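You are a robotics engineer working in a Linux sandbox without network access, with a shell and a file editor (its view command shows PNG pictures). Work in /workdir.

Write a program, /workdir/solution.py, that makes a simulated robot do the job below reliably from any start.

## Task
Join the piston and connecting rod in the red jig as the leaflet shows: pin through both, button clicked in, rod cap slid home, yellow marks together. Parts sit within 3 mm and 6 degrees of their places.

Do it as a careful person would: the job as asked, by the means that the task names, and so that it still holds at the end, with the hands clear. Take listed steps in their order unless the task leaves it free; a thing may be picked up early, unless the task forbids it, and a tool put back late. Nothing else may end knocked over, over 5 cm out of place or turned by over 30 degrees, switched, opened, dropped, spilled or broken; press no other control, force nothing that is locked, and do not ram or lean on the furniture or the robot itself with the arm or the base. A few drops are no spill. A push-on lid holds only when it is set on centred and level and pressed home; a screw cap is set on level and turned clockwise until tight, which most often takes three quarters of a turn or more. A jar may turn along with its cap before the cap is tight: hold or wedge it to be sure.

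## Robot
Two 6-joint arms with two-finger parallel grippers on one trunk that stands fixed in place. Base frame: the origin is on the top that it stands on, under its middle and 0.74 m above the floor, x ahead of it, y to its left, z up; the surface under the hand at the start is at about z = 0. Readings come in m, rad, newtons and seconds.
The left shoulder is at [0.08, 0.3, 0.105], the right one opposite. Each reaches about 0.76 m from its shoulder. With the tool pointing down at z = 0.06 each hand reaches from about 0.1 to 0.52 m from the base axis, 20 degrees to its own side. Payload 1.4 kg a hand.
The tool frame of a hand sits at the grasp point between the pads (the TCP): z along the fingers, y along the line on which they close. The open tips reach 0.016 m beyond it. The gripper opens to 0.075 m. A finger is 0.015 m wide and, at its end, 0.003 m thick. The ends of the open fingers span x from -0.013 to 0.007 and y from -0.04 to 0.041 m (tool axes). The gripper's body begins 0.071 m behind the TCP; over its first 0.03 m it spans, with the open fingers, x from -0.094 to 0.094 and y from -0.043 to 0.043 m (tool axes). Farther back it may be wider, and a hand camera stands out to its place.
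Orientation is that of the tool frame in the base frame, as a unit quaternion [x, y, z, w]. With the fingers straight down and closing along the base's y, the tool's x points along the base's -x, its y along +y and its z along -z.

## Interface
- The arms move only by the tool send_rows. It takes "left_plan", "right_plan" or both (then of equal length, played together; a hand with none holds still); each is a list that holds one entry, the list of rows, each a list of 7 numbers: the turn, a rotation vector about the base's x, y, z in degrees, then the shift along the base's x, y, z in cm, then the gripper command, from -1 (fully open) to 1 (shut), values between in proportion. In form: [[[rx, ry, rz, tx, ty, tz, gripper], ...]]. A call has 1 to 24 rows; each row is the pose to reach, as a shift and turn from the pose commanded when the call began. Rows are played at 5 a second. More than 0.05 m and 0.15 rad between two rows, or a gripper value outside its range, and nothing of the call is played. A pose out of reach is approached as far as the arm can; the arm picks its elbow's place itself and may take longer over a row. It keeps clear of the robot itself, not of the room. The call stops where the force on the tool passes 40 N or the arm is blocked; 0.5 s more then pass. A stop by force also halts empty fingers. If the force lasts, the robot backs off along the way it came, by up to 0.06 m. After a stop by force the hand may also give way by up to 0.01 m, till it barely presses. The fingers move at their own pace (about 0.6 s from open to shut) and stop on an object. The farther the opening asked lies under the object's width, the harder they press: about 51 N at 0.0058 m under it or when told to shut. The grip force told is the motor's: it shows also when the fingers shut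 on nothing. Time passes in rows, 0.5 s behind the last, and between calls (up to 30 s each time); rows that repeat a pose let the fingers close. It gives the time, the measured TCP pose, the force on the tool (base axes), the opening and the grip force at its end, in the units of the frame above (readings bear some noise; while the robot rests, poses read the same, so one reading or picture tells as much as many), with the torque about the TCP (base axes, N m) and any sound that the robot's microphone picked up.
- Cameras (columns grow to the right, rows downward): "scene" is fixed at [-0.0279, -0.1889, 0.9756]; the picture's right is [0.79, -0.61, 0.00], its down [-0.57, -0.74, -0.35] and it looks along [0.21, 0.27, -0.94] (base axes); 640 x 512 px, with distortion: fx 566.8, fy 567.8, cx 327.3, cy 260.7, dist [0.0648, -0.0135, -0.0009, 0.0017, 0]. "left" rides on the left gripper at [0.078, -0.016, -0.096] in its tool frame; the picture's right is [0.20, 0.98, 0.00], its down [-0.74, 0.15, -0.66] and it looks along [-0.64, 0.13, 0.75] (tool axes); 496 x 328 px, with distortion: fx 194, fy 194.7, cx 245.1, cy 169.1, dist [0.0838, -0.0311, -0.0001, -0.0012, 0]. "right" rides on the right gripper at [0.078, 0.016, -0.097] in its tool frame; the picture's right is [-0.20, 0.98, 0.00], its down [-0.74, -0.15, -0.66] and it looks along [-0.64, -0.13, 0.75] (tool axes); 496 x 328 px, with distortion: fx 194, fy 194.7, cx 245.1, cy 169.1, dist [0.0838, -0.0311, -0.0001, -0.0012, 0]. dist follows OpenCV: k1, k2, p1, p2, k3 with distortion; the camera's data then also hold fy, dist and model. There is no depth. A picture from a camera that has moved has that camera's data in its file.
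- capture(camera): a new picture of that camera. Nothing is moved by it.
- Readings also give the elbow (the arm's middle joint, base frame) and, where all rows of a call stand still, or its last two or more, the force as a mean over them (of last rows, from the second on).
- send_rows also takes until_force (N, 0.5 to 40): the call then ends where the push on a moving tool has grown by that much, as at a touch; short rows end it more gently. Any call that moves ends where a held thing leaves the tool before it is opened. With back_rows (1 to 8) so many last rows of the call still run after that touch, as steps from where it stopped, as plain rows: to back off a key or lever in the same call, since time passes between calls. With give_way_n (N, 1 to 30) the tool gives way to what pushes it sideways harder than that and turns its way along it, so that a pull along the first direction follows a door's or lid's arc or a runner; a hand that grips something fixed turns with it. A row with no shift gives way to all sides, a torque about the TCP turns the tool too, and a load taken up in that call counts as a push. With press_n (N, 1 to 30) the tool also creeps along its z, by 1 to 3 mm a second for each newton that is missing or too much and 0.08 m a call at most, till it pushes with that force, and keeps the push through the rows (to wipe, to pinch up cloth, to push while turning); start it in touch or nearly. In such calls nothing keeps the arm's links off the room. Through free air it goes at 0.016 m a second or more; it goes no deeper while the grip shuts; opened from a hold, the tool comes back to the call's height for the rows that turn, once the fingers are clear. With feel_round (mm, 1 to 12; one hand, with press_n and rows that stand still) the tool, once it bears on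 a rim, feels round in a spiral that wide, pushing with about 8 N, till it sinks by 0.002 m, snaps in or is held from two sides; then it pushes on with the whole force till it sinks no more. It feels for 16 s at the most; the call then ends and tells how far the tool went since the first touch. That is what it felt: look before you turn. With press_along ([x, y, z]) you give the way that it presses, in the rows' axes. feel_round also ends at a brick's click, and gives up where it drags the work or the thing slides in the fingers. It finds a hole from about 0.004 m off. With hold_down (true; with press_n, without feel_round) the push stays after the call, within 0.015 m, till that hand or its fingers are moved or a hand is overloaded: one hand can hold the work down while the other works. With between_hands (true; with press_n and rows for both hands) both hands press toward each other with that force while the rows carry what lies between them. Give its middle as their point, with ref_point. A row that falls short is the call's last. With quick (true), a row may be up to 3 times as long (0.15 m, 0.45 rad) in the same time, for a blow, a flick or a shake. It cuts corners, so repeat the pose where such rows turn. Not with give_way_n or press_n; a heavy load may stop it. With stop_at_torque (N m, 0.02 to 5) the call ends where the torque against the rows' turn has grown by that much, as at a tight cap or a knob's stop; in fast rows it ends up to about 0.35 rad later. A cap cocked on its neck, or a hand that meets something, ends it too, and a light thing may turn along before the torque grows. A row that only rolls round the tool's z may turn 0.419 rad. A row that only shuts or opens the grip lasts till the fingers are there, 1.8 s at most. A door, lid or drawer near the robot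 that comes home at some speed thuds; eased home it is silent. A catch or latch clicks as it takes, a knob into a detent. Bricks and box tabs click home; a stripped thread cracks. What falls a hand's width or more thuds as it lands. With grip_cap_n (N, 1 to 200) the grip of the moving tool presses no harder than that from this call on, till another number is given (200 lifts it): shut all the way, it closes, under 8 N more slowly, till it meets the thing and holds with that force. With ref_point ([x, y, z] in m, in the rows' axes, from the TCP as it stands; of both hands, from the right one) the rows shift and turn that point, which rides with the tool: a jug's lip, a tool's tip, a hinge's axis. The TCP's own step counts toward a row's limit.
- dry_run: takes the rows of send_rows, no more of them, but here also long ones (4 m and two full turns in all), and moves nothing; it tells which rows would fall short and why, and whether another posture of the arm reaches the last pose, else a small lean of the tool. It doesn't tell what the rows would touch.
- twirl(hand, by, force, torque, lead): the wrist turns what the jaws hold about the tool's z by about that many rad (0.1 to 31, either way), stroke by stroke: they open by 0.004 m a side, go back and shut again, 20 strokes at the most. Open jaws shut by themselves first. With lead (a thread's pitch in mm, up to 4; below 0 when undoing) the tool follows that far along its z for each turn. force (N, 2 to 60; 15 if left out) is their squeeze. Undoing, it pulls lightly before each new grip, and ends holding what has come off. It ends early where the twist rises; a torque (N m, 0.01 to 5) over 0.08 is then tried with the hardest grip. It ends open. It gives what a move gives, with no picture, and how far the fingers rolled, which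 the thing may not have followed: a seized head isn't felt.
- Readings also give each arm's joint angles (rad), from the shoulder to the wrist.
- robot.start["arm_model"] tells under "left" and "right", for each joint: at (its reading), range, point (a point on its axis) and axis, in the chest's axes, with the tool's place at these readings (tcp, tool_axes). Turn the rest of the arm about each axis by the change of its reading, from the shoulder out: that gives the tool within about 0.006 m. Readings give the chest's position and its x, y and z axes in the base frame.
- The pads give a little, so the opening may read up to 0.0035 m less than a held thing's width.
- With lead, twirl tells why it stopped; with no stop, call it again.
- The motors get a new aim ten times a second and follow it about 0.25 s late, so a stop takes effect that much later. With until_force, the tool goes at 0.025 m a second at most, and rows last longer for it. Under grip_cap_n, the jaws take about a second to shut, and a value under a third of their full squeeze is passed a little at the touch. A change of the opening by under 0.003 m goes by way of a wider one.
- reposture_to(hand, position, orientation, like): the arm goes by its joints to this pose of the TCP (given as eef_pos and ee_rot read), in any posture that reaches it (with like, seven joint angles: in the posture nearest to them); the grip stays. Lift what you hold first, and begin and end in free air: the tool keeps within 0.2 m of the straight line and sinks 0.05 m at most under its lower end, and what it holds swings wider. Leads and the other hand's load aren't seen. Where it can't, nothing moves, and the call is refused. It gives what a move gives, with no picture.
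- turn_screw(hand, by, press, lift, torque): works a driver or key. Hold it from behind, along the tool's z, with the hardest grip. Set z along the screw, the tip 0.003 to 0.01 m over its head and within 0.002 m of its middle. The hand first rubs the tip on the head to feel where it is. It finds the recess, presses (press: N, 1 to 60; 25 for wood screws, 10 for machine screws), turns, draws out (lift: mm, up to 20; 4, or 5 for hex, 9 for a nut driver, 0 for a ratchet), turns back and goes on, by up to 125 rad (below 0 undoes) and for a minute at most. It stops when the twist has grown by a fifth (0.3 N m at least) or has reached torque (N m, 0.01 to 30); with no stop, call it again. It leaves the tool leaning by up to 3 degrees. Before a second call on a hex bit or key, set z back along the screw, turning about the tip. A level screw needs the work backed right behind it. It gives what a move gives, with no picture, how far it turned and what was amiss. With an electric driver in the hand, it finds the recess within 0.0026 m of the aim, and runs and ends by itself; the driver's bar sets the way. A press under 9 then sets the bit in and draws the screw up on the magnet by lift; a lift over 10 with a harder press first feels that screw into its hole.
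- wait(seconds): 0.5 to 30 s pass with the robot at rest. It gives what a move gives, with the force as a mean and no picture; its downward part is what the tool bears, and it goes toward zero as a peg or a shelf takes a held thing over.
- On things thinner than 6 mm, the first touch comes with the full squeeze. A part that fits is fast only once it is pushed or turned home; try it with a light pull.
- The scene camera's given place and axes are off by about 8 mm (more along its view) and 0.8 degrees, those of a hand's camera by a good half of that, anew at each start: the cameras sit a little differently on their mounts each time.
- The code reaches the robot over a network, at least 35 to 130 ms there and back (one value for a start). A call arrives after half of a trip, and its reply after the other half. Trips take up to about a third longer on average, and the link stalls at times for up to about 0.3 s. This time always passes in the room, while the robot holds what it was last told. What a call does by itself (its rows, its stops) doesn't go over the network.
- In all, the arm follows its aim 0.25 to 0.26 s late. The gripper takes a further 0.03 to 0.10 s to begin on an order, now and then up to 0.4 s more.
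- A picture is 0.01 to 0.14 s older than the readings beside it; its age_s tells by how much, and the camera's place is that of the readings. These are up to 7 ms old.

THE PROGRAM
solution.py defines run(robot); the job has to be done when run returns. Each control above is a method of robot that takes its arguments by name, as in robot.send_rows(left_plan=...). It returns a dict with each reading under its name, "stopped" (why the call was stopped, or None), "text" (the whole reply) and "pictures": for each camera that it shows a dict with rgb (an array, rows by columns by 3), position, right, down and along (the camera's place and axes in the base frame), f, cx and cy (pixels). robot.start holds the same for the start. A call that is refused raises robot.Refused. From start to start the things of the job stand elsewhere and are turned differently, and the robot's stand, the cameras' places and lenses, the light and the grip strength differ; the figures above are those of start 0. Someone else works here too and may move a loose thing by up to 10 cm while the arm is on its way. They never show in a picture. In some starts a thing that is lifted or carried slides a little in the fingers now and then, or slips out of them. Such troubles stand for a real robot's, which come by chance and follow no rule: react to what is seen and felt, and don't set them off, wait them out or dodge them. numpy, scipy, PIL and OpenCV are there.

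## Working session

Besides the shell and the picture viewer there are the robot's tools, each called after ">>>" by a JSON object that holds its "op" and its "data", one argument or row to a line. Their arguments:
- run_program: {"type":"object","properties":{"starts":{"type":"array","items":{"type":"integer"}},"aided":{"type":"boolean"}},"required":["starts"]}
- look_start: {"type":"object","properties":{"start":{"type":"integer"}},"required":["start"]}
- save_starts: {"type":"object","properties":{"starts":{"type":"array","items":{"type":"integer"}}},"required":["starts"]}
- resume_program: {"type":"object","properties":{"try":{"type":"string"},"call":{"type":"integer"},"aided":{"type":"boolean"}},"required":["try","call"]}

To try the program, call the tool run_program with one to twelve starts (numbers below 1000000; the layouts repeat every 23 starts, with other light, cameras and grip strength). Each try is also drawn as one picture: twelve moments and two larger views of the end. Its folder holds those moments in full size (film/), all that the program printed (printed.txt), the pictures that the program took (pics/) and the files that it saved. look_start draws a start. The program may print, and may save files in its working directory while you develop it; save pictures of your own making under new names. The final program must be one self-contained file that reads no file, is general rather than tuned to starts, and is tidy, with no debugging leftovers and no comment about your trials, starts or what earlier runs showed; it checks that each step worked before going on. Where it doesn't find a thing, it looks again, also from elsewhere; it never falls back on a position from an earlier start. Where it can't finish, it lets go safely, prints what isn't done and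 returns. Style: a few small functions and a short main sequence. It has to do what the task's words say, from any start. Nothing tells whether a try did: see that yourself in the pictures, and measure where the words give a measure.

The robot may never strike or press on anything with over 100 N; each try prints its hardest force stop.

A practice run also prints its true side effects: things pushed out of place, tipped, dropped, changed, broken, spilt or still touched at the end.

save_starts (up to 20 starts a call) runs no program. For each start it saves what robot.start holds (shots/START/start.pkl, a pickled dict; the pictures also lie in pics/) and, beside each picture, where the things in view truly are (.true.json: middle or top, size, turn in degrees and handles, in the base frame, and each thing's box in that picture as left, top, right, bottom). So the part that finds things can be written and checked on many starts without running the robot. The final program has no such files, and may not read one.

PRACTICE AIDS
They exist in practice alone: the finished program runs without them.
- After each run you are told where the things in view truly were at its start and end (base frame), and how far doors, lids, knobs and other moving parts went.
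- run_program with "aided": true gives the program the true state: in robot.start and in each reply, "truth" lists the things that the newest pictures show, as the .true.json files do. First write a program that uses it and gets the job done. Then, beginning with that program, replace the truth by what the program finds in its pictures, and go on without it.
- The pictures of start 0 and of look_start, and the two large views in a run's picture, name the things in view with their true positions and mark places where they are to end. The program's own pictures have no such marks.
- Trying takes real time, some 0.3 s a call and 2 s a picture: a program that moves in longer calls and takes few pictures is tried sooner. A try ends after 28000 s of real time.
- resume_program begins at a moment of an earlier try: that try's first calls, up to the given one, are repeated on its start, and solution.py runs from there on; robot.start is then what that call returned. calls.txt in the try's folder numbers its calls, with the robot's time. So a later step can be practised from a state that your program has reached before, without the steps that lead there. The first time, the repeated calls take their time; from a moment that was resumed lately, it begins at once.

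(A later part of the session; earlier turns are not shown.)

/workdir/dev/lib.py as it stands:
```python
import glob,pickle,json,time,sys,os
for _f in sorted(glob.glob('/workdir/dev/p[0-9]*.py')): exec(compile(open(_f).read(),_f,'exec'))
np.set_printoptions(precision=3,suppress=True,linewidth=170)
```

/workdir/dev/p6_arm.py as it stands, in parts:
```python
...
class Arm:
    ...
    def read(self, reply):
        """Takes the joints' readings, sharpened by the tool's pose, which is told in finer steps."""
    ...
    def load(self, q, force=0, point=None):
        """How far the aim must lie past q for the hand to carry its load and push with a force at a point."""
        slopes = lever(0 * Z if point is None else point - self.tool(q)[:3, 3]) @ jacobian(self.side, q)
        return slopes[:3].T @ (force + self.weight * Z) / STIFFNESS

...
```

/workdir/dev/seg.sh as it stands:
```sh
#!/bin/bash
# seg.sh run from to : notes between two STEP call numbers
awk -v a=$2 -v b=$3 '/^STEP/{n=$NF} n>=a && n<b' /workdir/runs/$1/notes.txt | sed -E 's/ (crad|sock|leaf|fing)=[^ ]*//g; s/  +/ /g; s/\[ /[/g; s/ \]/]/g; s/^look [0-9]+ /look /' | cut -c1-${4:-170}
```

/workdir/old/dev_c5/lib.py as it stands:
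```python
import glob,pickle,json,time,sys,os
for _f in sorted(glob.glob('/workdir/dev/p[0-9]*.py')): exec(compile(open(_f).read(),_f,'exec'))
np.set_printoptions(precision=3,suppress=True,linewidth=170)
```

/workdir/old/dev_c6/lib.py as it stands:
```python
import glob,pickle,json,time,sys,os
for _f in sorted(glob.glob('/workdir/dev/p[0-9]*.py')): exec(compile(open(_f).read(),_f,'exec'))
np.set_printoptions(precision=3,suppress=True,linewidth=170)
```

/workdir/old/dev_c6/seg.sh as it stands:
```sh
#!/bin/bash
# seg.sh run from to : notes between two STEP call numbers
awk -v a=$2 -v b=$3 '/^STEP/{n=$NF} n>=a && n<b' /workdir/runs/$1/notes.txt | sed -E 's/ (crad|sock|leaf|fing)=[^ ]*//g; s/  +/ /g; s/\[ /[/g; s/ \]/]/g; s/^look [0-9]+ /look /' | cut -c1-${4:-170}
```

>>> {"op": "run_program", "data": {
  "starts": [1,4,8,9,10,15],
  "aided": true
}}

```text
start 1: the program ran to its end; ended at 1051 s after 365 calls; force stops 0; side effects: none; picture: runs/020_start1/film.png
truly, at the start (base frame, m): piston middle [0.383, 0.226, 0.038], turned 93.0 degrees; connecting rod middle [0.384, -0.002, 0.01], turned -93.0 degrees; gudgeon pin middle [0.337, 0.027, 0.009], turned 90.0 degrees; rod cap middle [0.336, -0.246, 0.01], turned 0.0 degrees; pin button middle [0.261, -0.326, 0.012], turned 1.0 degrees; rod nut carton middle [0.613, -0.399, 0.027], turned -88.0 degrees; leaflet middle [0.545, 0.022, 0.133], turned -89.0 degrees; scraper ring carton middle [0.623, 0.489, 0.04], turned -96.0 degrees; rod nut carton middle [0.624, -0.487, 0.027], turned -87.0 degrees; rod nut carton middle [0.608, -0.575, 0.027], turned -86.0 degrees; scraper ring carton middle [0.623, 0.582, 0.04], turned -86.0 degrees; scraper ring carton middle [0.62, 0.675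, 0.04], turned -87.0 degrees
truly, at the end (base frame, m): piston middle [0.255, 0.14, 0.052], turned -90.0 degrees; connecting rod middle [0.255, 0.058, 0.051], turned -90.0 degrees; rod cap middle [0.256, -0.018, 0.052], turned -90.0 degrees; pin button middle [0.255, 0.136, 0.083], turned -160.0 degrees
Setback: the pin is not under the hand.
Setback: the right arm was held up: out of reach.
Setback: the button is not under the hand.

start 4: the program ran to its end; ended at 1032 s after 368 calls; force stops 0; side effects: none; picture: runs/020_start4/film.png
truly, at the start (base frame, m): piston middle [0.154, 0.143, 0.038], turned -163.0 degrees; connecting rod middle [0.368, 0.143, 0.01], turned -74.0 degrees; gudgeon pin middle [0.157, -0.182, 0.024], turned 37.0 degrees; rod cap middle [0.173, -0.051, 0.01], turned 138.0 degrees; pin button middle [0.323, -0.244, 0.008], turned 76.0 degrees; rod nut carton middle [0.613, -0.299, 0.027], turned -88.0 degrees; rod nut carton middle [0.624, -0.387, 0.027], turned -87.0 degrees; rod nut carton middle [0.608, -0.475, 0.027], turned -86.0 degrees; leaflet middle [0.584, 0.057, 0.133], turned -83.0 degrees; scraper ring carton middle [0.623, 0.589, 0.04], turned -96.0 degrees
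truly, at the end (base frame, m): piston middle [0.255, 0.24, 0.052], turned -90.0 degrees; connecting rod middle [0.255, 0.158, 0.051], turned -90.0 degrees; rod cap middle [0.256, 0.082, 0.052], turned -90.0 degrees; pin button middle [0.255, 0.236, 0.083], turned 166.0 degrees
Setback: the left arm was held up: out of reach.
Setback: the left arm was held up: out of reach.
Setback: the left arm was held up: out of reach.
Setback: the left arm was held up: out of reach.
Setback: the left arm was held up: out of reach.
Setback: the left arm was held up: out of reach.

start 8: the program ran to its end; ended at 1378 s after 461 calls; force stops 0; side effects: none; picture: runs/020_start8/film.png
truly, at the start (base frame, m): piston middle [0.32, 0.404, 0.039], turned 65.0 degrees; connecting rod middle [0.367, -0.039, 0.01], turned -67.0 degrees; gudgeon pin middle [0.078, -0.142, 0.024], turned 74.0 degrees; rod cap middle [0.224, -0.157, 0.01], turned -85.0 degrees; pin button middle [0.327, -0.264, 0.008], turned -63.0 degrees; rod nut carton middle [0.613, -0.399, 0.027], turned -88.0 degrees; leaflet middle [0.566, 0.044, 0.133], turned -94.0 degrees; scraper ring carton middle [0.623, 0.489, 0.04], turned -96.0 degrees; rod nut carton middle [0.608, -0.575, 0.027], turned -86.0 degrees; scraper ring carton middle [0.623, 0.582, 0.04], turned -86.0 degrees; scraper ring carton middle [0.62, 0.675, 0.04], turned -87.0 degrees
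truly, at the end (base frame, m): piston middle [0.255, 0.14, 0.052], turned -90.0 degrees; connecting rod middle [0.255, 0.058, 0.051], turned -90.0 degrees; rod cap middle [0.256, -0.018, 0.052], turned -90.0 degrees; pin button middle [0.255, 0.136, 0.083], turned -91.0 degrees

start 9: the program ran to its end; ended at 1080 s after 380 calls; force stops 0; side effects: none; picture: runs/020_start9/film.png
truly, at the start (base frame, m): piston middle [0.12, 0.161, 0.038], turned -63.0 degrees; connecting rod middle [0.246, 0.047, 0.01], turned 134.0 degrees; gudgeon pin middle [0.409, -0.291, 0.009], turned -127.0 degrees; rod cap middle [0.602, -0.25, 0.01], turned 165.0 degrees; pin button middle [0.376, -0.092, 0.008], turned 80.0 degrees; scraper ring carton middle [0.236, 0.433, 0.04], turned -51.0 degrees; leaflet middle [0.485, 0.104, 0.133], turned -37.0 degrees; scraper ring carton middle [0.17, 0.498, 0.04], turned -41.0 degrees
truly, at the end (base frame, m): piston middle [0.223, -0.074, 0.052], turned -45.0 degrees; connecting rod middle [0.281, -0.133, 0.051], turned -45.0 degrees; rod cap middle [0.334, -0.186, 0.052], turned -45.0 degrees; pin button middle [0.226, -0.077, 0.083], turned -75.0 degrees; scraper ring carton middle [0.236, 0.433, 0.04], turned -51.0 degrees; scraper ring carton middle [0.17, 0.498, 0.04], turned -41.0 degrees; leaflet middle [0.485, 0.104, 0.133], turned -37.0 degrees
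Setback: the right arm was held up: out of reach.
Setback: the right arm was held up: out of reach.
Setback: out of reach.

start 10: the program ran to its end; ended at 3006 s after 600 calls; force stops 0; side effects: none; picture: runs/020_start10/film.png
truly, at the start (base frame, m): piston middle [0.354, 0.298, 0.038], turned 1.0 degrees; connecting rod middle [0.155, 0.04, 0.01], turned 92.0 degrees; gudgeon pin middle [0.339, 0.035, 0.009], turned -88.0 degrees; rod cap middle [0.414, -0.263, 0.01], turned -2.0 degrees; pin button middle [0.419, -0.17, 0.008], turned -165.0 degrees; leaflet middle [0.547, 0.084, 0.133], turned -84.0 degrees; rod nut carton middle [0.613, -0.399, 0.027], turned -88.0 degrees; rod nut carton middle [0.608, -0.575, 0.027], turned -86.0 degrees; scraper ring carton middle [0.623, 0.582, 0.04], turned -86.0 degrees; scraper ring carton middle [0.62, 0.675, 0.04], turned -87.0 degrees
truly, at the end (base frame, m): piston middle [0.353, 0.326, 0.028], turned 0.0 degrees; connecting rod middle [0.155, 0.04, 0.01], turned 92.0 degrees; gudgeon pin middle [0.339, 0.035, 0.009], turned -88.0 degrees; rod cap middle [0.414, -0.263, 0.01], turned -2.0 degrees; pin button middle [0.419, -0.17, 0.008], turned -165.0 degrees
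Setback: the left arm was held up: stopped in row 18 (left hand): the held thing left the tool; the commanded pose is now the measured one.
To report: the piston slipped from the fingers and was dropped.
Setback: the piston is nowhere to be seen.
Setback: the piston is nowhere to be seen.
Setback: the piston is nowhere to be seen.
Setback: the piston is nowhere to be seen.
Setback: the piston is nowhere to be seen.
EXC RuntimeError('call limit')

start 15: the program ran to its end; ended at 993 s after 357 calls; force stops 0; side effects: none; picture: runs/020_start15/film.png
truly, at the start (base frame, m): piston middle [0.25, 0.337, 0.038], turned -11.0 degrees; connecting rod middle [0.282, 0.007, 0.01], turned -73.0 degrees; gudgeon pin middle [0.002, -0.193, 0.024], turned 159.0 degrees; rod cap middle [0.254, -0.183, 0.01], turned 161.0 degrees; pin button middle [0.168, -0.168, 0.011], turned -144.0 degrees; rod nut carton middle [0.513, -0.399, 0.027], turned -88.0 degrees; rod nut carton middle [0.524, -0.487, 0.027], turned -87.0 degrees; leaflet middle [0.483, 0.032, 0.133], turned -84.0 degrees; rod nut carton middle [0.508, -0.575, 0.027], turned -86.0 degrees; scraper ring carton middle [0.523, 0.582, 0.04], turned -86.0 degrees; scraper ring carton middle [0.52, 0.675, 0.04], turned -87.0 degrees
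truly, at the end (base frame, m): piston middle [0.155, 0.14, 0.052], turned -90.0 degrees; connecting rod middle [0.155, 0.057, 0.051], turned -90.0 degrees; rod cap middle [0.156, -0.018, 0.052], turned -90.0 degrees; pin button middle [0.155, 0.136, 0.083], turned 147.0 degrees; rod nut carton middle [0.513, -0.399, 0.027], turned -88.0 degrees; rod nut carton middle [0.524, -0.487, 0.027], turned -87.0 degrees; rod nut carton middle [0.508, -0.575, 0.027], turned -86.0 degrees
Setback: the left arm was held up: out of reach.
Setback: the left arm was held up: out of reach.
```

```bash
cd /workdir/dev; for s in 1 4 8 9 10 15; do tail -1 ../runs/020_start$s/notes.txt; grep -E "^STEP|^PRINT" ../runs/020_start$s/notes.txt | sed 's/STEP //; s/ call /@/; s/PRINT Setback: /!/' | cut -c1-60 | tr '\n' ';'; echo; done; ./seg.sh 020_start10 0 999 160 | sed -n '/STEP seat_piston/,$p' | head -70
```

```text
wall 1494 cpu 315 robot {'reposture_to': (1, 1), 'start': (1, 0), 'capture': (101, 122), 'send_rows': (263, 848)} MB 561
survey@0;find_parts@21;seat_piston@50;lay_rod@99;slide_rod@127;insert_pin@154;!the pin is not under the hand.;insert_pin@162;!the right arm was held up: out of reach.;insert_pin@193;push_pin@237;insert_button@254;!the button is not under the hand.;insert_button@264;lay_cap@313;slide_cap@341;retire@364;PRINT piston in the cradle: done;PRINT pin through piston and rod: done;PRINT button clicked in: done;PRINT cap slid home: done;
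wall 1530 cpu 308 robot {'send_rows': (261, 893), 'capture': (98, 119), 'reposture_to': (8, 8), 'start': (1, 0)} MB 571
survey@0;find_parts@18;seat_piston@53;lay_rod@106;slide_rod@128;insert_pin@154;!the left arm was held up: out of reach.;insert_pin@162;!the left arm was held up: out of reach.;insert_pin@167;!the left arm was held up: out of reach.;!the left arm was held up: out of reach.;!the left arm was held up: out of reach.;insert_pin@204;!the left arm was held up: out of reach.;insert_pin@210;push_pin@235;insert_button@246;insert_button@296;lay_cap@316;slide_cap@341;retire@365;PRINT piston in the cradle: done;PRINT pin through piston and rod: done;PRINT button clicked in: done;PRINT cap slid home: done;
wall 1917 cpu 435 robot {'capture': (140, 150), 'start': (1, 0), 'send_rows': (321, 1117)} MB 660
survey@0;find_parts@19;seat_piston@161;lay_rod@210;slide_rod@234;insert_pin@259;push_pin@281;push_pin@294;insert_button@305;push_button@398;lay_cap@407;slide_cap@431;retire@460;PRINT piston in the cradle: done;PRINT pin through piston and rod: done;PRINT button clicked in: done;PRINT cap slid home: done;
wall 1605 cpu 312 robot {'send_rows': (275, 976), 'capture': (103, 125), 'start': (1, 0), 'reposture_to': (2, 3)} MB 562
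survey@0;find_parts@18;seat_piston@58;lay_rod@87;slide_rod@113;insert_pin@156;!the right arm was held up: out of reach.;insert_pin@204;!the right arm was held up: out of reach.;insert_pin@213;insert_button@243;push_button@288;lay_cap@300;!out of reach.;lay_cap@305;slide_cap@353;retire@378;PRINT piston in the cradle: done;PRINT pin through piston and rod: done;PRINT button clicked in: done;PRINT cap slid home: done;
wall 4224 cpu 1473 robot {'send_rows': (393, 2313), 'start': (1, 0), 'reposture_to': (1, 0), 'capture': (206, 232)} MB 812
survey@0;find_parts@20;seat_piston@49;!the left arm was held up: stopped in row 18 (left hand): th;PRINT To report: the piston slipped from the fingers and was;!the piston is nowhere to be seen.;seat_piston@163;!the piston is nowhere to be seen.;seat_piston@257;!the piston is nowhere to be seen.;seat_piston@367;!the piston is nowhere to be seen.;seat_piston@458;!the piston is nowhere to be seen.;seat_piston@557;
wall 1395 cpu 254 robot {'reposture_to': (2, 2), 'send_rows': (260, 850), 'capture': (95, 108), 'start': (1, 0)} MB 566
survey@0;find_parts@18;seat_piston@68;lay_rod@98;slide_rod@124;insert_pin@160;push_pin@186;!the left arm was held up: out of reach.;push_pin@198;!the left arm was held up: out of reach.;push_pin@207;insert_button@228;push_button@272;lay_cap@283;lay_cap@307;slide_cap@330;retire@356;PRINT piston in the cradle: done;PRINT pin through piston and rod: done;PRINT button clicked in: done;PRINT cap slid home: done;
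STEP seat_piston call 49
look left c52 pist=0.54/1.0/2
take piston left lean 11 open 64 c52 piston [0.357 0.298 0.038] tilt 1 | true off [3. -0. 0.] tilt 1
look left c54 pist=0.63/1.0/1
 width 43.7 in hand [-1.1 0. 0.2 0. -6.3 0.]
look left c59 pist=0.61/0.8/0
PRINT Setback: the left arm was held up: stopped in row 18 (left hand): the held thing left the tool; the commanded pose is now the measured one.
PRINT To report: the piston slipped from the fingers and was dropped.
relocate piston c63
look left c65 jig=0.58/0.3/1
look left c67
look left c69
look left c71
look left c73 jig=0.68/0.5/2 pin=0.53/1.0/2
confirm False c73 piston [0.383 0.227 0.043] tilt 16 | true off [30. -99. 15.] tilt 86
look scene c76 jig=0.74/1.0/0 rod=0.59/1.0/0 cap=0.64/1.0/4 pin=0.54/1.0/0
look left c78
look left c80
look left c83 jig=0.72/1.0/2 rod=0.58/0.7/1 cap=0.63/1.0/2 pin=0.63/1.0/1
look left c85 jig=0.68/0.6/1 rod=0.60/0.8/0 pin=0.76/0.2/0
confirm False c85 piston [0.363 0.331 0.025] tilt 90 | true off [10. 5. -3.] tilt 86
look right c89 
look right c91 cap=0.64/1.0/2 butt=0.78/1.0/10
look right c94 rod=0.45/0.7/0
confirm False c94 piston [0.081 0.224 0.038] tilt 38 | true off [-272. -102. 10.] tilt 86
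look left c99 rod=0.60/0.6/0
look left c102 
look left c104 
confirm False c104 piston [0.394 0.61 0.038] tilt 64 | true off [41. 284. 10.] tilt 86
look right c108
look right c110 
look left c115
confirm False c115 piston [0.061 -0.222 0.038] tilt 117 | true off [-292. -548. 10.] tilt 86
look left c117 jig=0.60/0.7/1 butt=0.71/0.5/0 pin=0.53/1.0/3
look right c122 
confirm False c122 piston [0.063 0.374 0.037] tilt 111 | true off [-290. 48. 9.] tilt 86
look right c124 jig=0.69/0.3/1 pin=0.56/1.0/1
look left c128
confirm False c128 piston [0.355 0.33 0.025] tilt 90 | true off [2. 4. -3.] tilt 86
look left c130 
confirm False c130 piston [0.394 0.61 0.038] tilt 64 | true off [41. 284. 10.] tilt 86
look left c133 rod=0.62/0.2/0
look left c135 
confirm False c135 piston [0.061 -0.222 0.038] tilt 117 | true off [-292. -548. 10.] tilt 86
look left c138 jig=0.68/0.6/1 rod=0.59/0.7/1
look left c140
look left c142
confirm False c142 piston [0.345 0.36 0.025] tilt 90 | true off [-8. 34. -3.] tilt 86
confirm False c142 piston [0.063 0.374 0.037] tilt 111 | true off [-290. 48. 9.] tilt 86
look left c144
look right c147 cap=0.54/1.0/1 butt=0.80/0.6/3
look right c150
look right c152 jig=0.68/0.2/0 rod=0.58/0.8/1
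look left c155 
look left c159 
look right c163
PRINT Setback: the piston is nowhere to be seen.
after c163: 
STEP seat_piston call 163
relocate piston c163
look left c166 jig=0.59/0.3/0
look left c168
look left c170
look left c172
look left c174 jig=0.66/0.6/1 pin=0.72/0.3/0
confirm False c174 piston [0.381 0.226 0.043] tilt 17 | true off [28. -100. 15.] tilt 86
look scene c177 jig=0.74/1.0/0 rod=0.58/1.0/0 cap=0.64/1.0/1 pin=0.52/1.0/0
look left c179
look left c181
look left c184 jig=0.69/0.7/1 rod=0.66/1.0/1 cap=0.67/1.0/1 pin=0.65/0.7/1
```

```bash
cd /workdir/dev; export OMP_NUM_THREADS=1; python - <<'E'
from lib import *
for s in (1,4,9,15):
    R=pickle.load(open(f'/workdir/runs/020_start{s}/rec.pkl','rb'))
    for i,(k,kw,r) in enumerate(R['calls']):
        if any('out of reach' in key for key in r) :
            arm=[a for a in ('left','right') if a+'_plan' in kw][0]
            print(s,i,arm,len(kw[arm+'_plan'][0]),{a:b for a,b in r.items() if 'out of reach' in a}, np.array(r[arm+'_joint angles'])[JOINTS], np.array(R['calls'][i-1][2].get(arm+'_joint angles',np.zeros(7)))[JOINTS], r[arm+'_eef_pos'])
print(LEAST,MOST)
E
```

```text
1 191 right 8 {'right hand out of reach, approached as far as the arm can': "row 6 (row 6: the arm would meet the robot's body; short by 0.01 m and 0.035 rad)"} [ 1.616 -0.394  2.424  0.407  1.922  0.461] [ 1.508 -0.459  2.283  0.183  1.88   0.29 ] [0.0854, -0.0104, 0.088]
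4 161 left 24 {'left hand out of reach, approached as far as the arm can': 'row 23 (row 23: the arm would meet the other arm; short by 0.018 m and 0.035 rad)'} [ 1.241  0.668  0.911  1.136  1.593 -0.052] [ 0.026  0.133  1.276  1.23   1.602 -0.026] [0.2236, -0.1603, 0.1331]
4 166 left 10 {'left hand out of reach, approached as far as the arm can': 'row 4 (row 4: the arm would meet the other arm; short by 0.007 m and 0.052 rad)'} [ 1.4    0.709  0.838  1.389  1.403 -0.354] [ 1.407  0.646  0.909  1.438  1.426 -0.162] [0.123, -0.1397, 0.1273]
4 179 left 24 {'left hand out of reach, approached as far as the arm can': 'row 2 (row 2: the arm would meet the other arm; short by 0.009 m and 0.017 rad)'} [1.405 0.794 0.81  1.22  1.684 0.262] [0. 0. 0. 0. 0. 0.] [0.1485, -0.1821, 0.1002]
4 185 left 14 {'left hand out of reach, approached as far as the arm can': 'row 9 (row 9: the arm would meet the other arm; short by 0.031 m and 0.035 rad)'} [1.403 0.73  0.955 1.087 1.689 0.26 ] [0. 0. 0. 0. 0. 0.] [0.1503, -0.1852, 0.0943]
4 196 left 19 {'left hand out of reach, approached as far as the arm can': 'row 1 (row 1: the arm would meet the other arm; short by 0.009 m and 0.035 rad)'} [1.414 0.789 0.808 1.176 1.693 0.283] [1.415 0.792 0.803 1.178 1.695 0.281] [0.1461, -0.1935, 0.1052]
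4 198 left 22 {'left hand out of reach, approached as far as the arm can': 'row 2 (row 2: the arm would meet the other arm; short by 0.008 m and 0.087 rad)'} [1.414 0.787 0.81  1.176 1.691 0.288] [1.415 0.789 0.806 1.178 1.695 0.283] [0.1458, -0.1934, 0.1053]
4 200 left 23 {'left hand out of reach, approached as far as the arm can': 'row 1 (row 1: the arm would meet the other arm; short by 0.006 m and 0.035 rad)'} [1.412 0.785 0.822 1.175 1.691 0.293] [1.415 0.789 0.806 1.176 1.695 0.288] [0.146, -0.1914, 0.1028]
4 202 left 24 {'left hand out of reach, approached as far as the arm can': 'row 1 (row 1: the arm would meet the other arm; short by 0.014 m and 0.017 rad)'} [1.412 0.785 0.826 1.175 1.693 0.293] [1.414 0.787 0.82  1.176 1.693 0.293] [0.1462, -0.1907, 0.1016]
4 209 left 18 {'left hand out of reach, approached as far as the arm can': 'row 13 (row 13: the arm would meet the other arm; short by 0.009 m and 0.07 rad)'} [ 1.384  0.684  1.011  1.157  1.438 -0.08 ] [0. 0. 0. 0. 0. 0.] [0.1281, -0.1591, 0.0975]
9 203 right 5 {'right hand out of reach, approached as far as the arm can': "row 3 (row 3: the arm would meet the robot's body; short by 0.004 m and 0.0 rad)"} [ 1.707 -0.283  2.161  1.051  1.653  0.585] [0. 0. 0. 0. 0. 0.] [0.0206, -0.0899, 0.0978]
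9 211 right 9 {'right hand out of reach, approached as far as the arm can': "row 2 (row 2: the arm would meet the robot's body; short by 0.008 m and 0.017 rad)"} [ 1.777 -0.288  2.192  0.984  1.496 -0.384] [ 1.777 -0.286  2.185  0.993  1.497 -0.386] [0.0196, -0.0868, 0.0909]
15 196 left 10 {'left hand out of reach, approached as far as the arm can': "row 6 (row 6: the arm would meet the robot's body; short by 0.006 m and 0.017 rad)"} [ 1.044 -0.515  2.278  1.042  1.559 -0.035] [ 1.045 -0.513  2.278  1.037  1.562 -0.033] [0.1502, 0.1443, 0.1057]
15 205 left 10 {'left hand out of reach, approached as far as the arm can': "row 7 (row 7: the arm would meet the robot's body; short by 0.009 m and 0.035 rad)"} [ 1.007 -0.496  2.304  1.012  1.433 -0.401] [ 1.007 -0.499  2.304  1.009  1.431 -0.4  ] [0.1534, 0.1413, 0.0963]
[-2.583 -1.536  0.45  -1.536  0.035 -2.059] [3.019 2.059 3.054 1.536 3.107 2.059]
```

View /workdir/runs/020_start10/film.png

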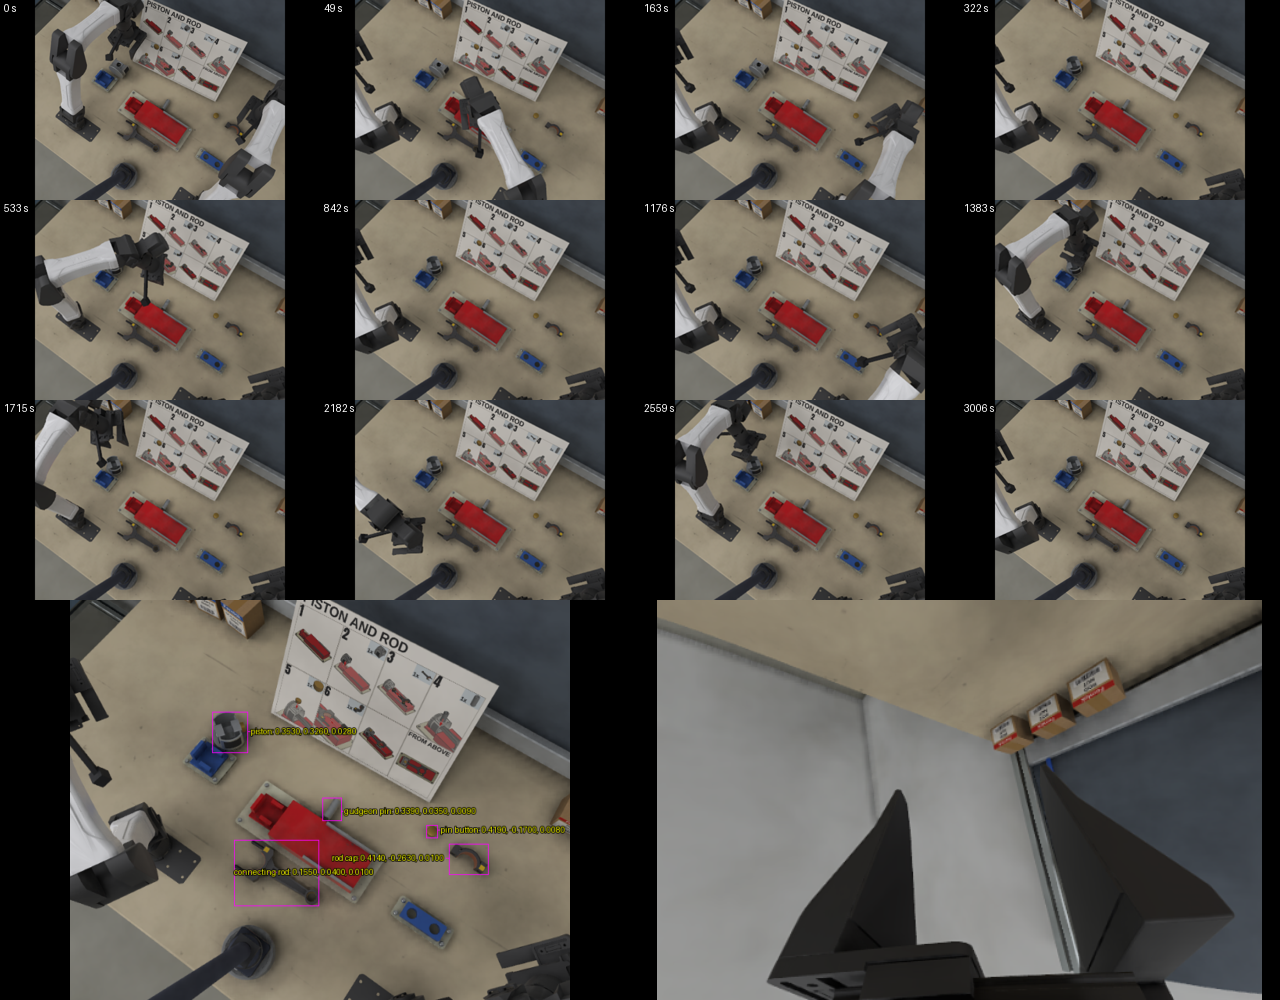

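```bash
cd /workdir/dev; ./seg.sh 020_start8 19 161 130 | grep -v "^look" ; ./seg.sh 020_start8 259 407 150 | grep -v "^look [a-z]* c[0-9]* *$"
```

```text
STEP find_parts call 19
confirm True c29 rod [0.36 -0.039 0.009] tilt 0 | true off [-7. -0. -1.] tilt 0
confirm False c37 piston [0.317 0.406 0.039] tilt 7 | true off [-3. 2. -0.] tilt 12
confirm False c45 piston [0.22 0.496 0.025] tilt 90 | true off [-100. 92. -14.] tilt 12
confirm False c51 piston [0.487 0.728 0.033] tilt 90 | true off [167. 324. -6.] tilt 12
confirm False c66 piston [0.04 0.224 0.037] tilt 105 | true off [-280. -180. -2.] tilt 12
confirm True c81 piston [0.314 0.407 0.036] tilt 3 | true off [-6. 3. -3.] tilt 12
confirm False c84 cap [0.219 -0.158 0.007] tilt 1 | true off [-5. -1. -3.] tilt 0
confirm False c112 cap [0.219 -0.158 0.007] tilt 1 | true off [-5. -1. -3.] tilt 0
confirm True c133 button [0.319 -0.261 0.006] tilt 0 | true off [-8. 3. -2.] tilt 0
confirm False c133 pin [0.029 0.373 0.01] tilt 90 | true off [-49. 515. -14.] tilt 0
confirm False c144 pin [0.336 0.387 0.01] tilt 90 | true off [258. 529. -14.] tilt 0
confirm False c149 pin [0.029 0.335 0.01] tilt 90 | true off [-49. 477. -14.] tilt 0
confirm True c161 pin [0.07 -0.145 0.025] tilt 1 | true off [-8. -3. 1.] tilt 0
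after c161: 
STEP insert_pin call 259
look left c262 jig=0.64/0.2/1 pin=0.73/1.0/0
take pin left lean 20 open 37 c262 pin [0.07 -0.143 0.025] tilt 1 | true off [-8. -1. 1.] tilt 0
look left c265 butt=0.67/1.0/0 pin=0.78/1.0/0
 width 17.5 in hand [0.3 0. 0.8 0. -0.5 0.]
look left c271 butt=0.59/1.0/4 pin=0.89/0.3/0
look left c274 jig=0.77/0.5/1 rod=0.52/0.3/0 pin=0.90/0.8/1 pist=0.51/0.9/1
 arrive() c274 at [-0.8 -2.5 53.5] [0.6 0.1 -0.1] F[4. -4.3 2.1] w17.6 
 go((0,0,28),None) c275 at [-0.4 -0.6 27.] [-0.1 0.4 -0.] F[-0.6 -1.7 2.] w17.6 
look left c276 jig=0.66/0.4/3 rod=0.55/0.3/1 pin=0.88/0.8/0 pist=0.51/0.9/0
 line_up((0,0,28),0.8) c276 at [0.4 -0. 27.6] [0.1 0.2 -0.] F[-0.6 -1.7 2.] w17.6 
 go((0,0,-3),(0,0,0)) c277 at [0.2 0. 1.3] [0.5 -0.5 0.1] F[3.8 -3.4 3.1] w17.6 
 let_go() c279 at [0. 0. 0.] [-0. 0. -0.] F[-4.7 1.4 -4.4] w36.6 
look left c281 jig=0.72/0.3/0 rod=0.67/0.5/0 pist=0.60/1.0/1
after c281: piston [-27.5 0.2 51.2] [-0. 0. -0.3] rod [-26.9 0.1 51.] [-0.2 0. -0.2] pin [-26.7 -0. 82.9] [1.6 -0. 0.1] rod[83. -1. -1.]t0 pin[4. -0. 
STEP push_pin call 281
look left c283 jig=0.71/0.5/1 rod=0.62/0.7/0 pist=0.56/0.8/0 pin=0.81/0.8/1
 go((0,0,9),None) c284 at [-0.8 -0.1 11.4] [0.3 -0.3 0.2] F[3.2 -4.4 3.9] w8.1 
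look left c285 jig=0.68/0.6/0 rod=0.62/0.7/0 pist=0.56/0.8/0 pin=0.86/0.8/0
 line_up((0,0,9),1.2) c286 at [-0.3 -0.4 8.6] [-0.3 0.2 0.5] F[-1.5 1.5 -0.7] w8.1 
 go((0,0,-2),(0,0,-1)) c287 at [-1.9 -2.8 -3.3] [-0.4 0.2 0.2] F[3.2 -2.9 2.7] w8.1 
 go((0,0,(-30.251171377600492)),(0,0,-4)) c288 at [-4.6 -6.4 -26.] [-1.6 1.1 0.2] F[0.2 -0.9 15.6] w8.0 
 press((0,0,-12),) c290 at [-4. -7.1 -25.2] [-1.7 1. 0.1] F[0. 0.9 2.3] w8.1 
look left c294 jig=0.77/0.3/1 pist=0.59/1.0/1
after c294: piston [-27.6 0.2 51.2] [-0. 0. -0.3] rod [-27. 0.1 51.1] [-0.2 0. -0.2] pin [-27.2 0.7 56.8] [-0.6 0.8 -0.] rod[83. -1. -1.]t0 pin[4. -0.
STEP push_pin call 294
look left c296 jig=0.66/0.7/1 rod=0.64/0.8/0 pist=0.62/1.0/1 pin=0.24/0.4/0
 go((0,0,9),None) c297 at [-0. -0.5 10.6] [0.3 -0.3 0.3] F[3.5 -3.4 2.5] w9.0 
look left c298 jig=0.64/0.6/1 rod=0.63/0.7/0 pist=0.64/0.9/0 pin=0.36/0.5/1
 line_up((0,0,9),1.2) c298 at [-0.2 0.2 10.5] [0.4 -0.2 0.3] F[3.5 -3.4 2.5] w9.0 
 go((0,0,-2),(0,0,-1)) c299 at [-1.9 -2.7 -0.6] [-0.3 0.2 -0.1] F[-0.7 0.1 6.8] w9.0 
 go((0,0,(-4.4817014653942415)),(0,0,-4)) c300 at [-2.8 -2.2 -1.1] [-0.2 0.3 0.2] F[-1.8 1.7 11.9] w9.0 
 press((0,0,-12),) c302 at [-2.6 -2.3 0.1] [-0.1 0.3 -0.] F[-1.8 0.6 0.2] w8.9 
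look left c305 pist=0.55/0.9/1
after c305: piston [-27.6 0.2 51.3] [-0. 0. -0.3] rod [-26.9 0.1 51.1] [-0.2 -0. -0.2] pin [-27.6 0.2 51.3] [-0. 0. -0.3] rod[83. -1. -1.]t0 pin[4. -0
STEP insert_button call 305
look right c308 butt=0.69/1.0/1
take button right lean 0 open 41 c308 button [0.32 -0.261 0.006] tilt 0 | true off [-7. 3. -2.] tilt 0
look right c310 butt=0.60/1.0/0
 width 21.3 in hand [-1.1 0. 1.2 0. 1.4 0.]
set_down lean 0 at [0.085 0.067 0.008] tilt 0
look right c315 butt=0.85/0.6/1
look right c318 jig=0.52/0.2/0 butt=0.82/0.6/0
 arrive() c318 at [-1.4 1.9 52.6] [-0.1 0.3 0.1] F[-0.4 -8.4 -2.6] w21.3 
 go((0,0,6),) c319 at [-0.3 0.9 7.8] [-0. 0.3 -0.1] F[1.4 -0.3 3.6] w21.3 
 go((0,0,-2),(0,0,-1)) c320 at [1.9 -1.2 0.] [-0.2 -0.3 0.1] F[1.5 0. 6.5] w21.3 
 let_go() c322 at [0. 0. 0.] [-0. 0. -0.] F[0.4 -0.9 -4.6] w41.3 
relocate button c322
look right c324 jig=0.35/0.2/2
look right c327 jig=0.38/0.3/1 rod=0.56/0.4/1 pist=0.63/0.2/1
look right c329 jig=0.46/0.4/0 rod=0.47/0.3/0
look right c331 jig=0.42/0.2/0
confirm False c331 button [0.084 0.065 0.007] tilt 0 | true off [90. -5. -1.] tilt 0
look scene c334 jig=0.64/0.8/1 rod=0.53/0.8/0 pist=0.44/0.9/0
look left c337 jig=0.61/0.3/1 rod=0.58/0.6/0
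confirm False c337 button [0.085 0.065 0.007] tilt 0 | true off [91. -5. -1.] tilt 0
confirm True c343 button [-0.016 0.066 0.007] tilt 0 | true off [-10. -4. -1.] tilt 0
take button left lean 30 open 41 c343 button [-0.016 0.066 0.007] tilt 0 | true off [-10. -4. -1.] tilt 0
look left c346 butt=0.83/1.0/1
 width 21.4 in hand [-0.4 0. 0.5 0. -1. 0.]
set_down lean 10 at [0.132 0.408 0.01] tilt 20
look left c352 butt=0.78/0.6/0
look left c356 butt=0.78/0.6/0
 arrive() c356 at [-1.3 2. 50.4] [0.4 0.5 -0.] F[0.9 -0.6 2.7] w21.4 
 go((0,0,6),) c357 at [-0.8 0.3 5.5] [-0.1 0.2 -0.1] F[-0.8 -0.5 2.8] w21.4 
 go((0,0,-2),(0,0,-1)) c358 at [0.9 -0.8 -1.2] [-0.1 -0.1 0.1] F[-0.4 -0.3 7.] w21.4 
 let_go() c360 at [0. 0. 0.] [0. -0. -0.] F[0.6 0.2 -4.5] w41.4 
relocate button c360
confirm True c365 button [0.136 0.404 0.008] tilt 0 | true off [-13. -1. -0.] tilt 0
take button left lean 10 open 41 c365 button [0.136 0.404 0.008] tilt 0 | true off [-13. -1. -0.] tilt 0
look left c368 butt=0.77/1.0/0
 width 21.4 in hand [0.8 0. -0.3 0. -5.2 0.]
look left c373 butt=0.82/0.7/0
look left c377 jig=0.69/0.5/1 rod=0.53/0.3/0 pist=0.53/0.9/0 butt=0.78/0.7/0
 arrive() c377 at [-1.1 -1.3 52.7] [0.8 -0. 0.2] F[-2.9 4.8 -5.2] w21.4 
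 go((0,0,10),None) c378 at [-0.4 -1.2 12.4] [0.3 -0. -0.2] F[-1. -2.4 3.4] w21.4 
look left c379 jig=0.66/0.4/1 rod=0.62/0.3/0 pist=0.48/0.9/0 butt=0.69/0.7/0
 line_up((0,0,10),0.8) c382 at [0.4 -0.1 10.2] [0. 0.4 0.4] F[-2.3 1.9 -0.1] w21.4 
 go((0,0,-3),(0,0,0)) c383 at [-1.4 -1.9 4.6] [-0.2 0.3 0.3] F[0.7 -4.1 10.6] w21.4 
 go((0,0,10),None) c384 at [0.7 0.4 9.8] [0.1 -0.2 0.1] F[-2.6 -0.4 -3.2] w21.4 
look left c385 jig=0.69/0.4/0 rod=0.60/0.3/0 pist=0.50/0.9/0 butt=0.69/0.7/0
 line_up((0,0,10),0.8) c387 at [0.5 -0.2 9.8] [0.2 0.1 0.4] F[0.9 0.2 -1.4] w21.4 
 go((0,0,-3),(0,0,0)) c388 at [-1.4 -1.4 4.5] [-0.2 0.3 0.4] F[1.7 -2. 11.5] w21.4 
 go((1.5,0,10),None) c389 at [0.9 0.2 9.4] [-0.1 -0.1 0.1] F[-3.1 4.6 -3.1] w21.4 
look left c390 jig=0.68/0.4/0 rod=0.65/0.3/0 pist=0.48/0.9/0 butt=0.73/0.7/0
 line_up((1.5,0,10),0.8) c390 at [1. 0.2 9.5] [-0.1 -0.1 0.1] F[-3.1 4.6 -3.1] w21.4 
 go((1.5,0,-3),(0,0,0)) c391 at [0.7 -0.2 0.9] [0. -0. 0.1] F[0.8 1.2 8.6] w21.4 
 press((0,0,-7),) c393 at [0.9 -0.4 1.4] [-0. -0.2 0.1] F[1.4 0.1 1.8] w21.4 
 let_go() c395 at [0. 0. 0.] [-0. 0. -0.] F[-3.3 4.3 -3.4] w41.4 
look left c398 rod=0.62/0.4/1 pist=0.62/0.9/0 butt=0.71/1.0/0
after c398: piston [-27.6 0.2 51.3] [-0. -0. -0.2] rod [-26.7 0.1 50.9] [-0.2 -0.1 -0.2] pin [-27.6 0.2 51.3] [-0. -0. -0.2] button [-26.3 0. 82.7] [0
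STEP push_button call 398
look left c400 jig=0.65/0.6/1 rod=0.62/0.6/0 pist=0.56/0.8/0 butt=0.71/0.9/0
 go((0,0,9),None) c401 at [-0.5 -0.8 7.5] [-0.5 0.4 0.] F[5.7 -3. 3.4] w0.0 
look left c402 jig=0.66/0.5/1 rod=0.61/0.6/0 pist=0.57/0.8/0 butt=0.66/0.7/0
 line_up((0,0,9),1.2) c402 at [-0.4 -0.3 7.3] [-0.4 0.4 -0.] F[5.7 -3. 3.4] w0.0 
 go((0,0,-2),(0,0,-1)) c403 at [-2.7 -1.6 -0.] [-0.4 0.5 0.] F[3.3 -2.3 7.2] w0.0 SNAP
look left c407 pist=0.53/0.9/1 butt=0.77/0.9/0
after c407: piston [-27.6 0.2 51.3] [-0. -0. -0.2] rod [-26.7 0.1 50.9] [-0.2 -0.1 -0.2] pin [-27.6 0.2 51.3] [-0. -0. -0.2] button [-26.3 0.1 82.7] [
```

```bash
cd /workdir/runs; for r in 018_start* 019_start* 020_start*; do grep -E "^after" $r/notes.txt | tail -1 | python3 -c "
import sys,re
s=sys.stdin.read()
m={k:[float(x) for x in v.split()] for k,v in re.findall(r'(piston|rod|button|cap) \[([^\]]*)\]',s)}
if 'button' in m and 'piston' in m: print('$r',m['piston'],'rod',[round(a-b,1) for a,b in zip(m['rod'],m['piston'])],'but',[round(a-b,1) for a,b in zip(m['button'],m['piston'])],'cap',[round(a-b,1) for a,b in zip(m['cap'],m['rod'])] if 'cap' in m else '')
"; done; for r in 019_start* 020_start*; do echo -n "$r: "; awk '/^STEP/{s=$2} /go\(\(.*-[34]\),\(0,0,0\)\)/{ if (s=="insert_pin"||s=="insert_button") {match($0,/at \[[^]]*\]/); printf "%s%s ", substr(s,8,1), substr($0,RSTART+3,RLENGTH-3)}}' $r/notes.txt | sed -E 's/ +/ /g; s/\[ /[/g; s/ \]/]/g'; echo; done
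```

```text
018_start0 [-27.7, -0.3, 51.9] rod [1.3, 0.1, -0.3] but [1.0, -0.2, 30.3] cap [139.0, 0.1, -0.1]
018_start11 [-27.5, 0.0, 51.5] rod [1.0, 0.1, -0.3] but [1.1, 0.1, 31.2] cap [140.2, 0.3, 0.1]
018_start12 [-28.1, -0.1, 51.6] rod [1.5, 0.0, -0.5] but [1.2, 0.1, 30.1] cap [139.0, 0.2, 0.2]
018_start14 [-27.7, -0.2, 51.3] rod [1.3, 0.1, -0.8] but [1.4, 0.0, 31.2] cap [138.9, 0.5, -1.0]
018_start3 [-27.6, -0.4, 51.5] rod [1.2, -0.1, -0.2] but [1.1, 0.0, 30.0] cap [138.5, 0.6, 0.1]
018_start6 [-27.9, 0.3, 51.2] rod [1.9, 0.0, -0.7] but [1.6, -0.3, 31.0] cap [139.5, -0.2, -2.7]
019_start13 [-27.5, 0.2, 51.5] rod [0.8, -0.1, -0.8] but [1.1, -0.1, 31.3] cap [138.8, 0.5, 0.2]
019_start2 [-27.4, -0.1, 51.3] rod [1.2, 0.3, -0.5] but [0.9, 0.2, 30.4] cap [138.6, 0.3, 0.1]
019_start20 [-28.1, 0.0, 51.2] rod [1.5, -0.2, -0.6] but [1.0, 0.1, 30.4] cap [138.6, 0.0, 0.1]
019_start21 [-27.6, 0.0, 51.3] rod [0.9, 0.1, -0.7] but [1.0, 0.1, 30.8] cap [138.8, 0.5, 0.2]
019_start5 [-27.8, -0.4, 51.5] rod [1.5, -0.1, -0.6] but [1.2, 0.0, 30.2] cap [138.4, -0.1, 0.1]
019_start7 [-27.7, 0.0, 51.5] rod [1.5, 0.3, -0.7] but [1.4, 0.1, 30.7] cap [138.3, -0.5, 0.0]
020_start1 [-27.8, 0.3, 51.6] rod [1.2, 0.3, -0.8] but [1.2, 0.2, 30.0] cap [138.8, -0.1, 0.1]
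020_start15 [-28.0, 0.4, 51.4] rod [1.9, 0.0, -0.2] but [1.8, -0.1, 31.4] cap [138.1, 0.8, -0.1]
020_start4 [-27.8, -0.2, 51.4] rod [0.8, -0.1, -0.6] but [1.4, 0.0, 30.6] cap [138.9, 0.8, 0.0]
020_start8 [-27.5, 0.2, 51.3] rod [1.1, -0.1, -0.5] but [1.3, -0.1, 31.2] cap [138.8, 0.4, 0.1]
020_start9 [-27.7, 0.2, 51.6] rod [1.3, -0.2, -0.4] but [1.1, -0.3, 32.0] cap [138.5, -0.3, -0.1]
019_start1: 
019_start10: 
019_start13: p[1.5 -1.1 0.5] b[1.2 -0.6 1.] 
019_start15: 
019_start2: p[1.7 1.1 -0.3] b[0.6 0.3 0.3] 
019_start20: p[1.6 -0.2 -4.1] b[-0. -1.4 2.2] 
019_start21: p[1. -0.1 -4.] b[0.5 0.2 0.5] 
019_start4: 
019_start5: p[1.5 -0.4 -1.2] b[1.8 0.1 -0.5] 
019_start7: p[0.6 0.1 -2.9] b[1.1 0. -0.1] 
019_start8: 
019_start9: 
020_start1: p[-0.8 -0.2 -1.6] b[1.5 0.4 -0.] 
020_start10: 
020_start15: p[1.9 -0.5 1.4] b[-0.6 -0.1 3.4] 
020_start4: p[0.4 -0.6 -1.2] b[-0.5 -1.7 4.] b[-0.4 -2.2 3.8] b[0.9 -0.6 0.8] 
020_start8: p[0.2 0. 1.3] b[-1.4 -1.9 4.6] b[-1.4 -1.4 4.5] b[0.7 -0.2 0.9] 
020_start9: p[-0.7 -2. 21.7] p[-3.9 1.7 5.8] b[0.1 -0.8 2.9] 
```

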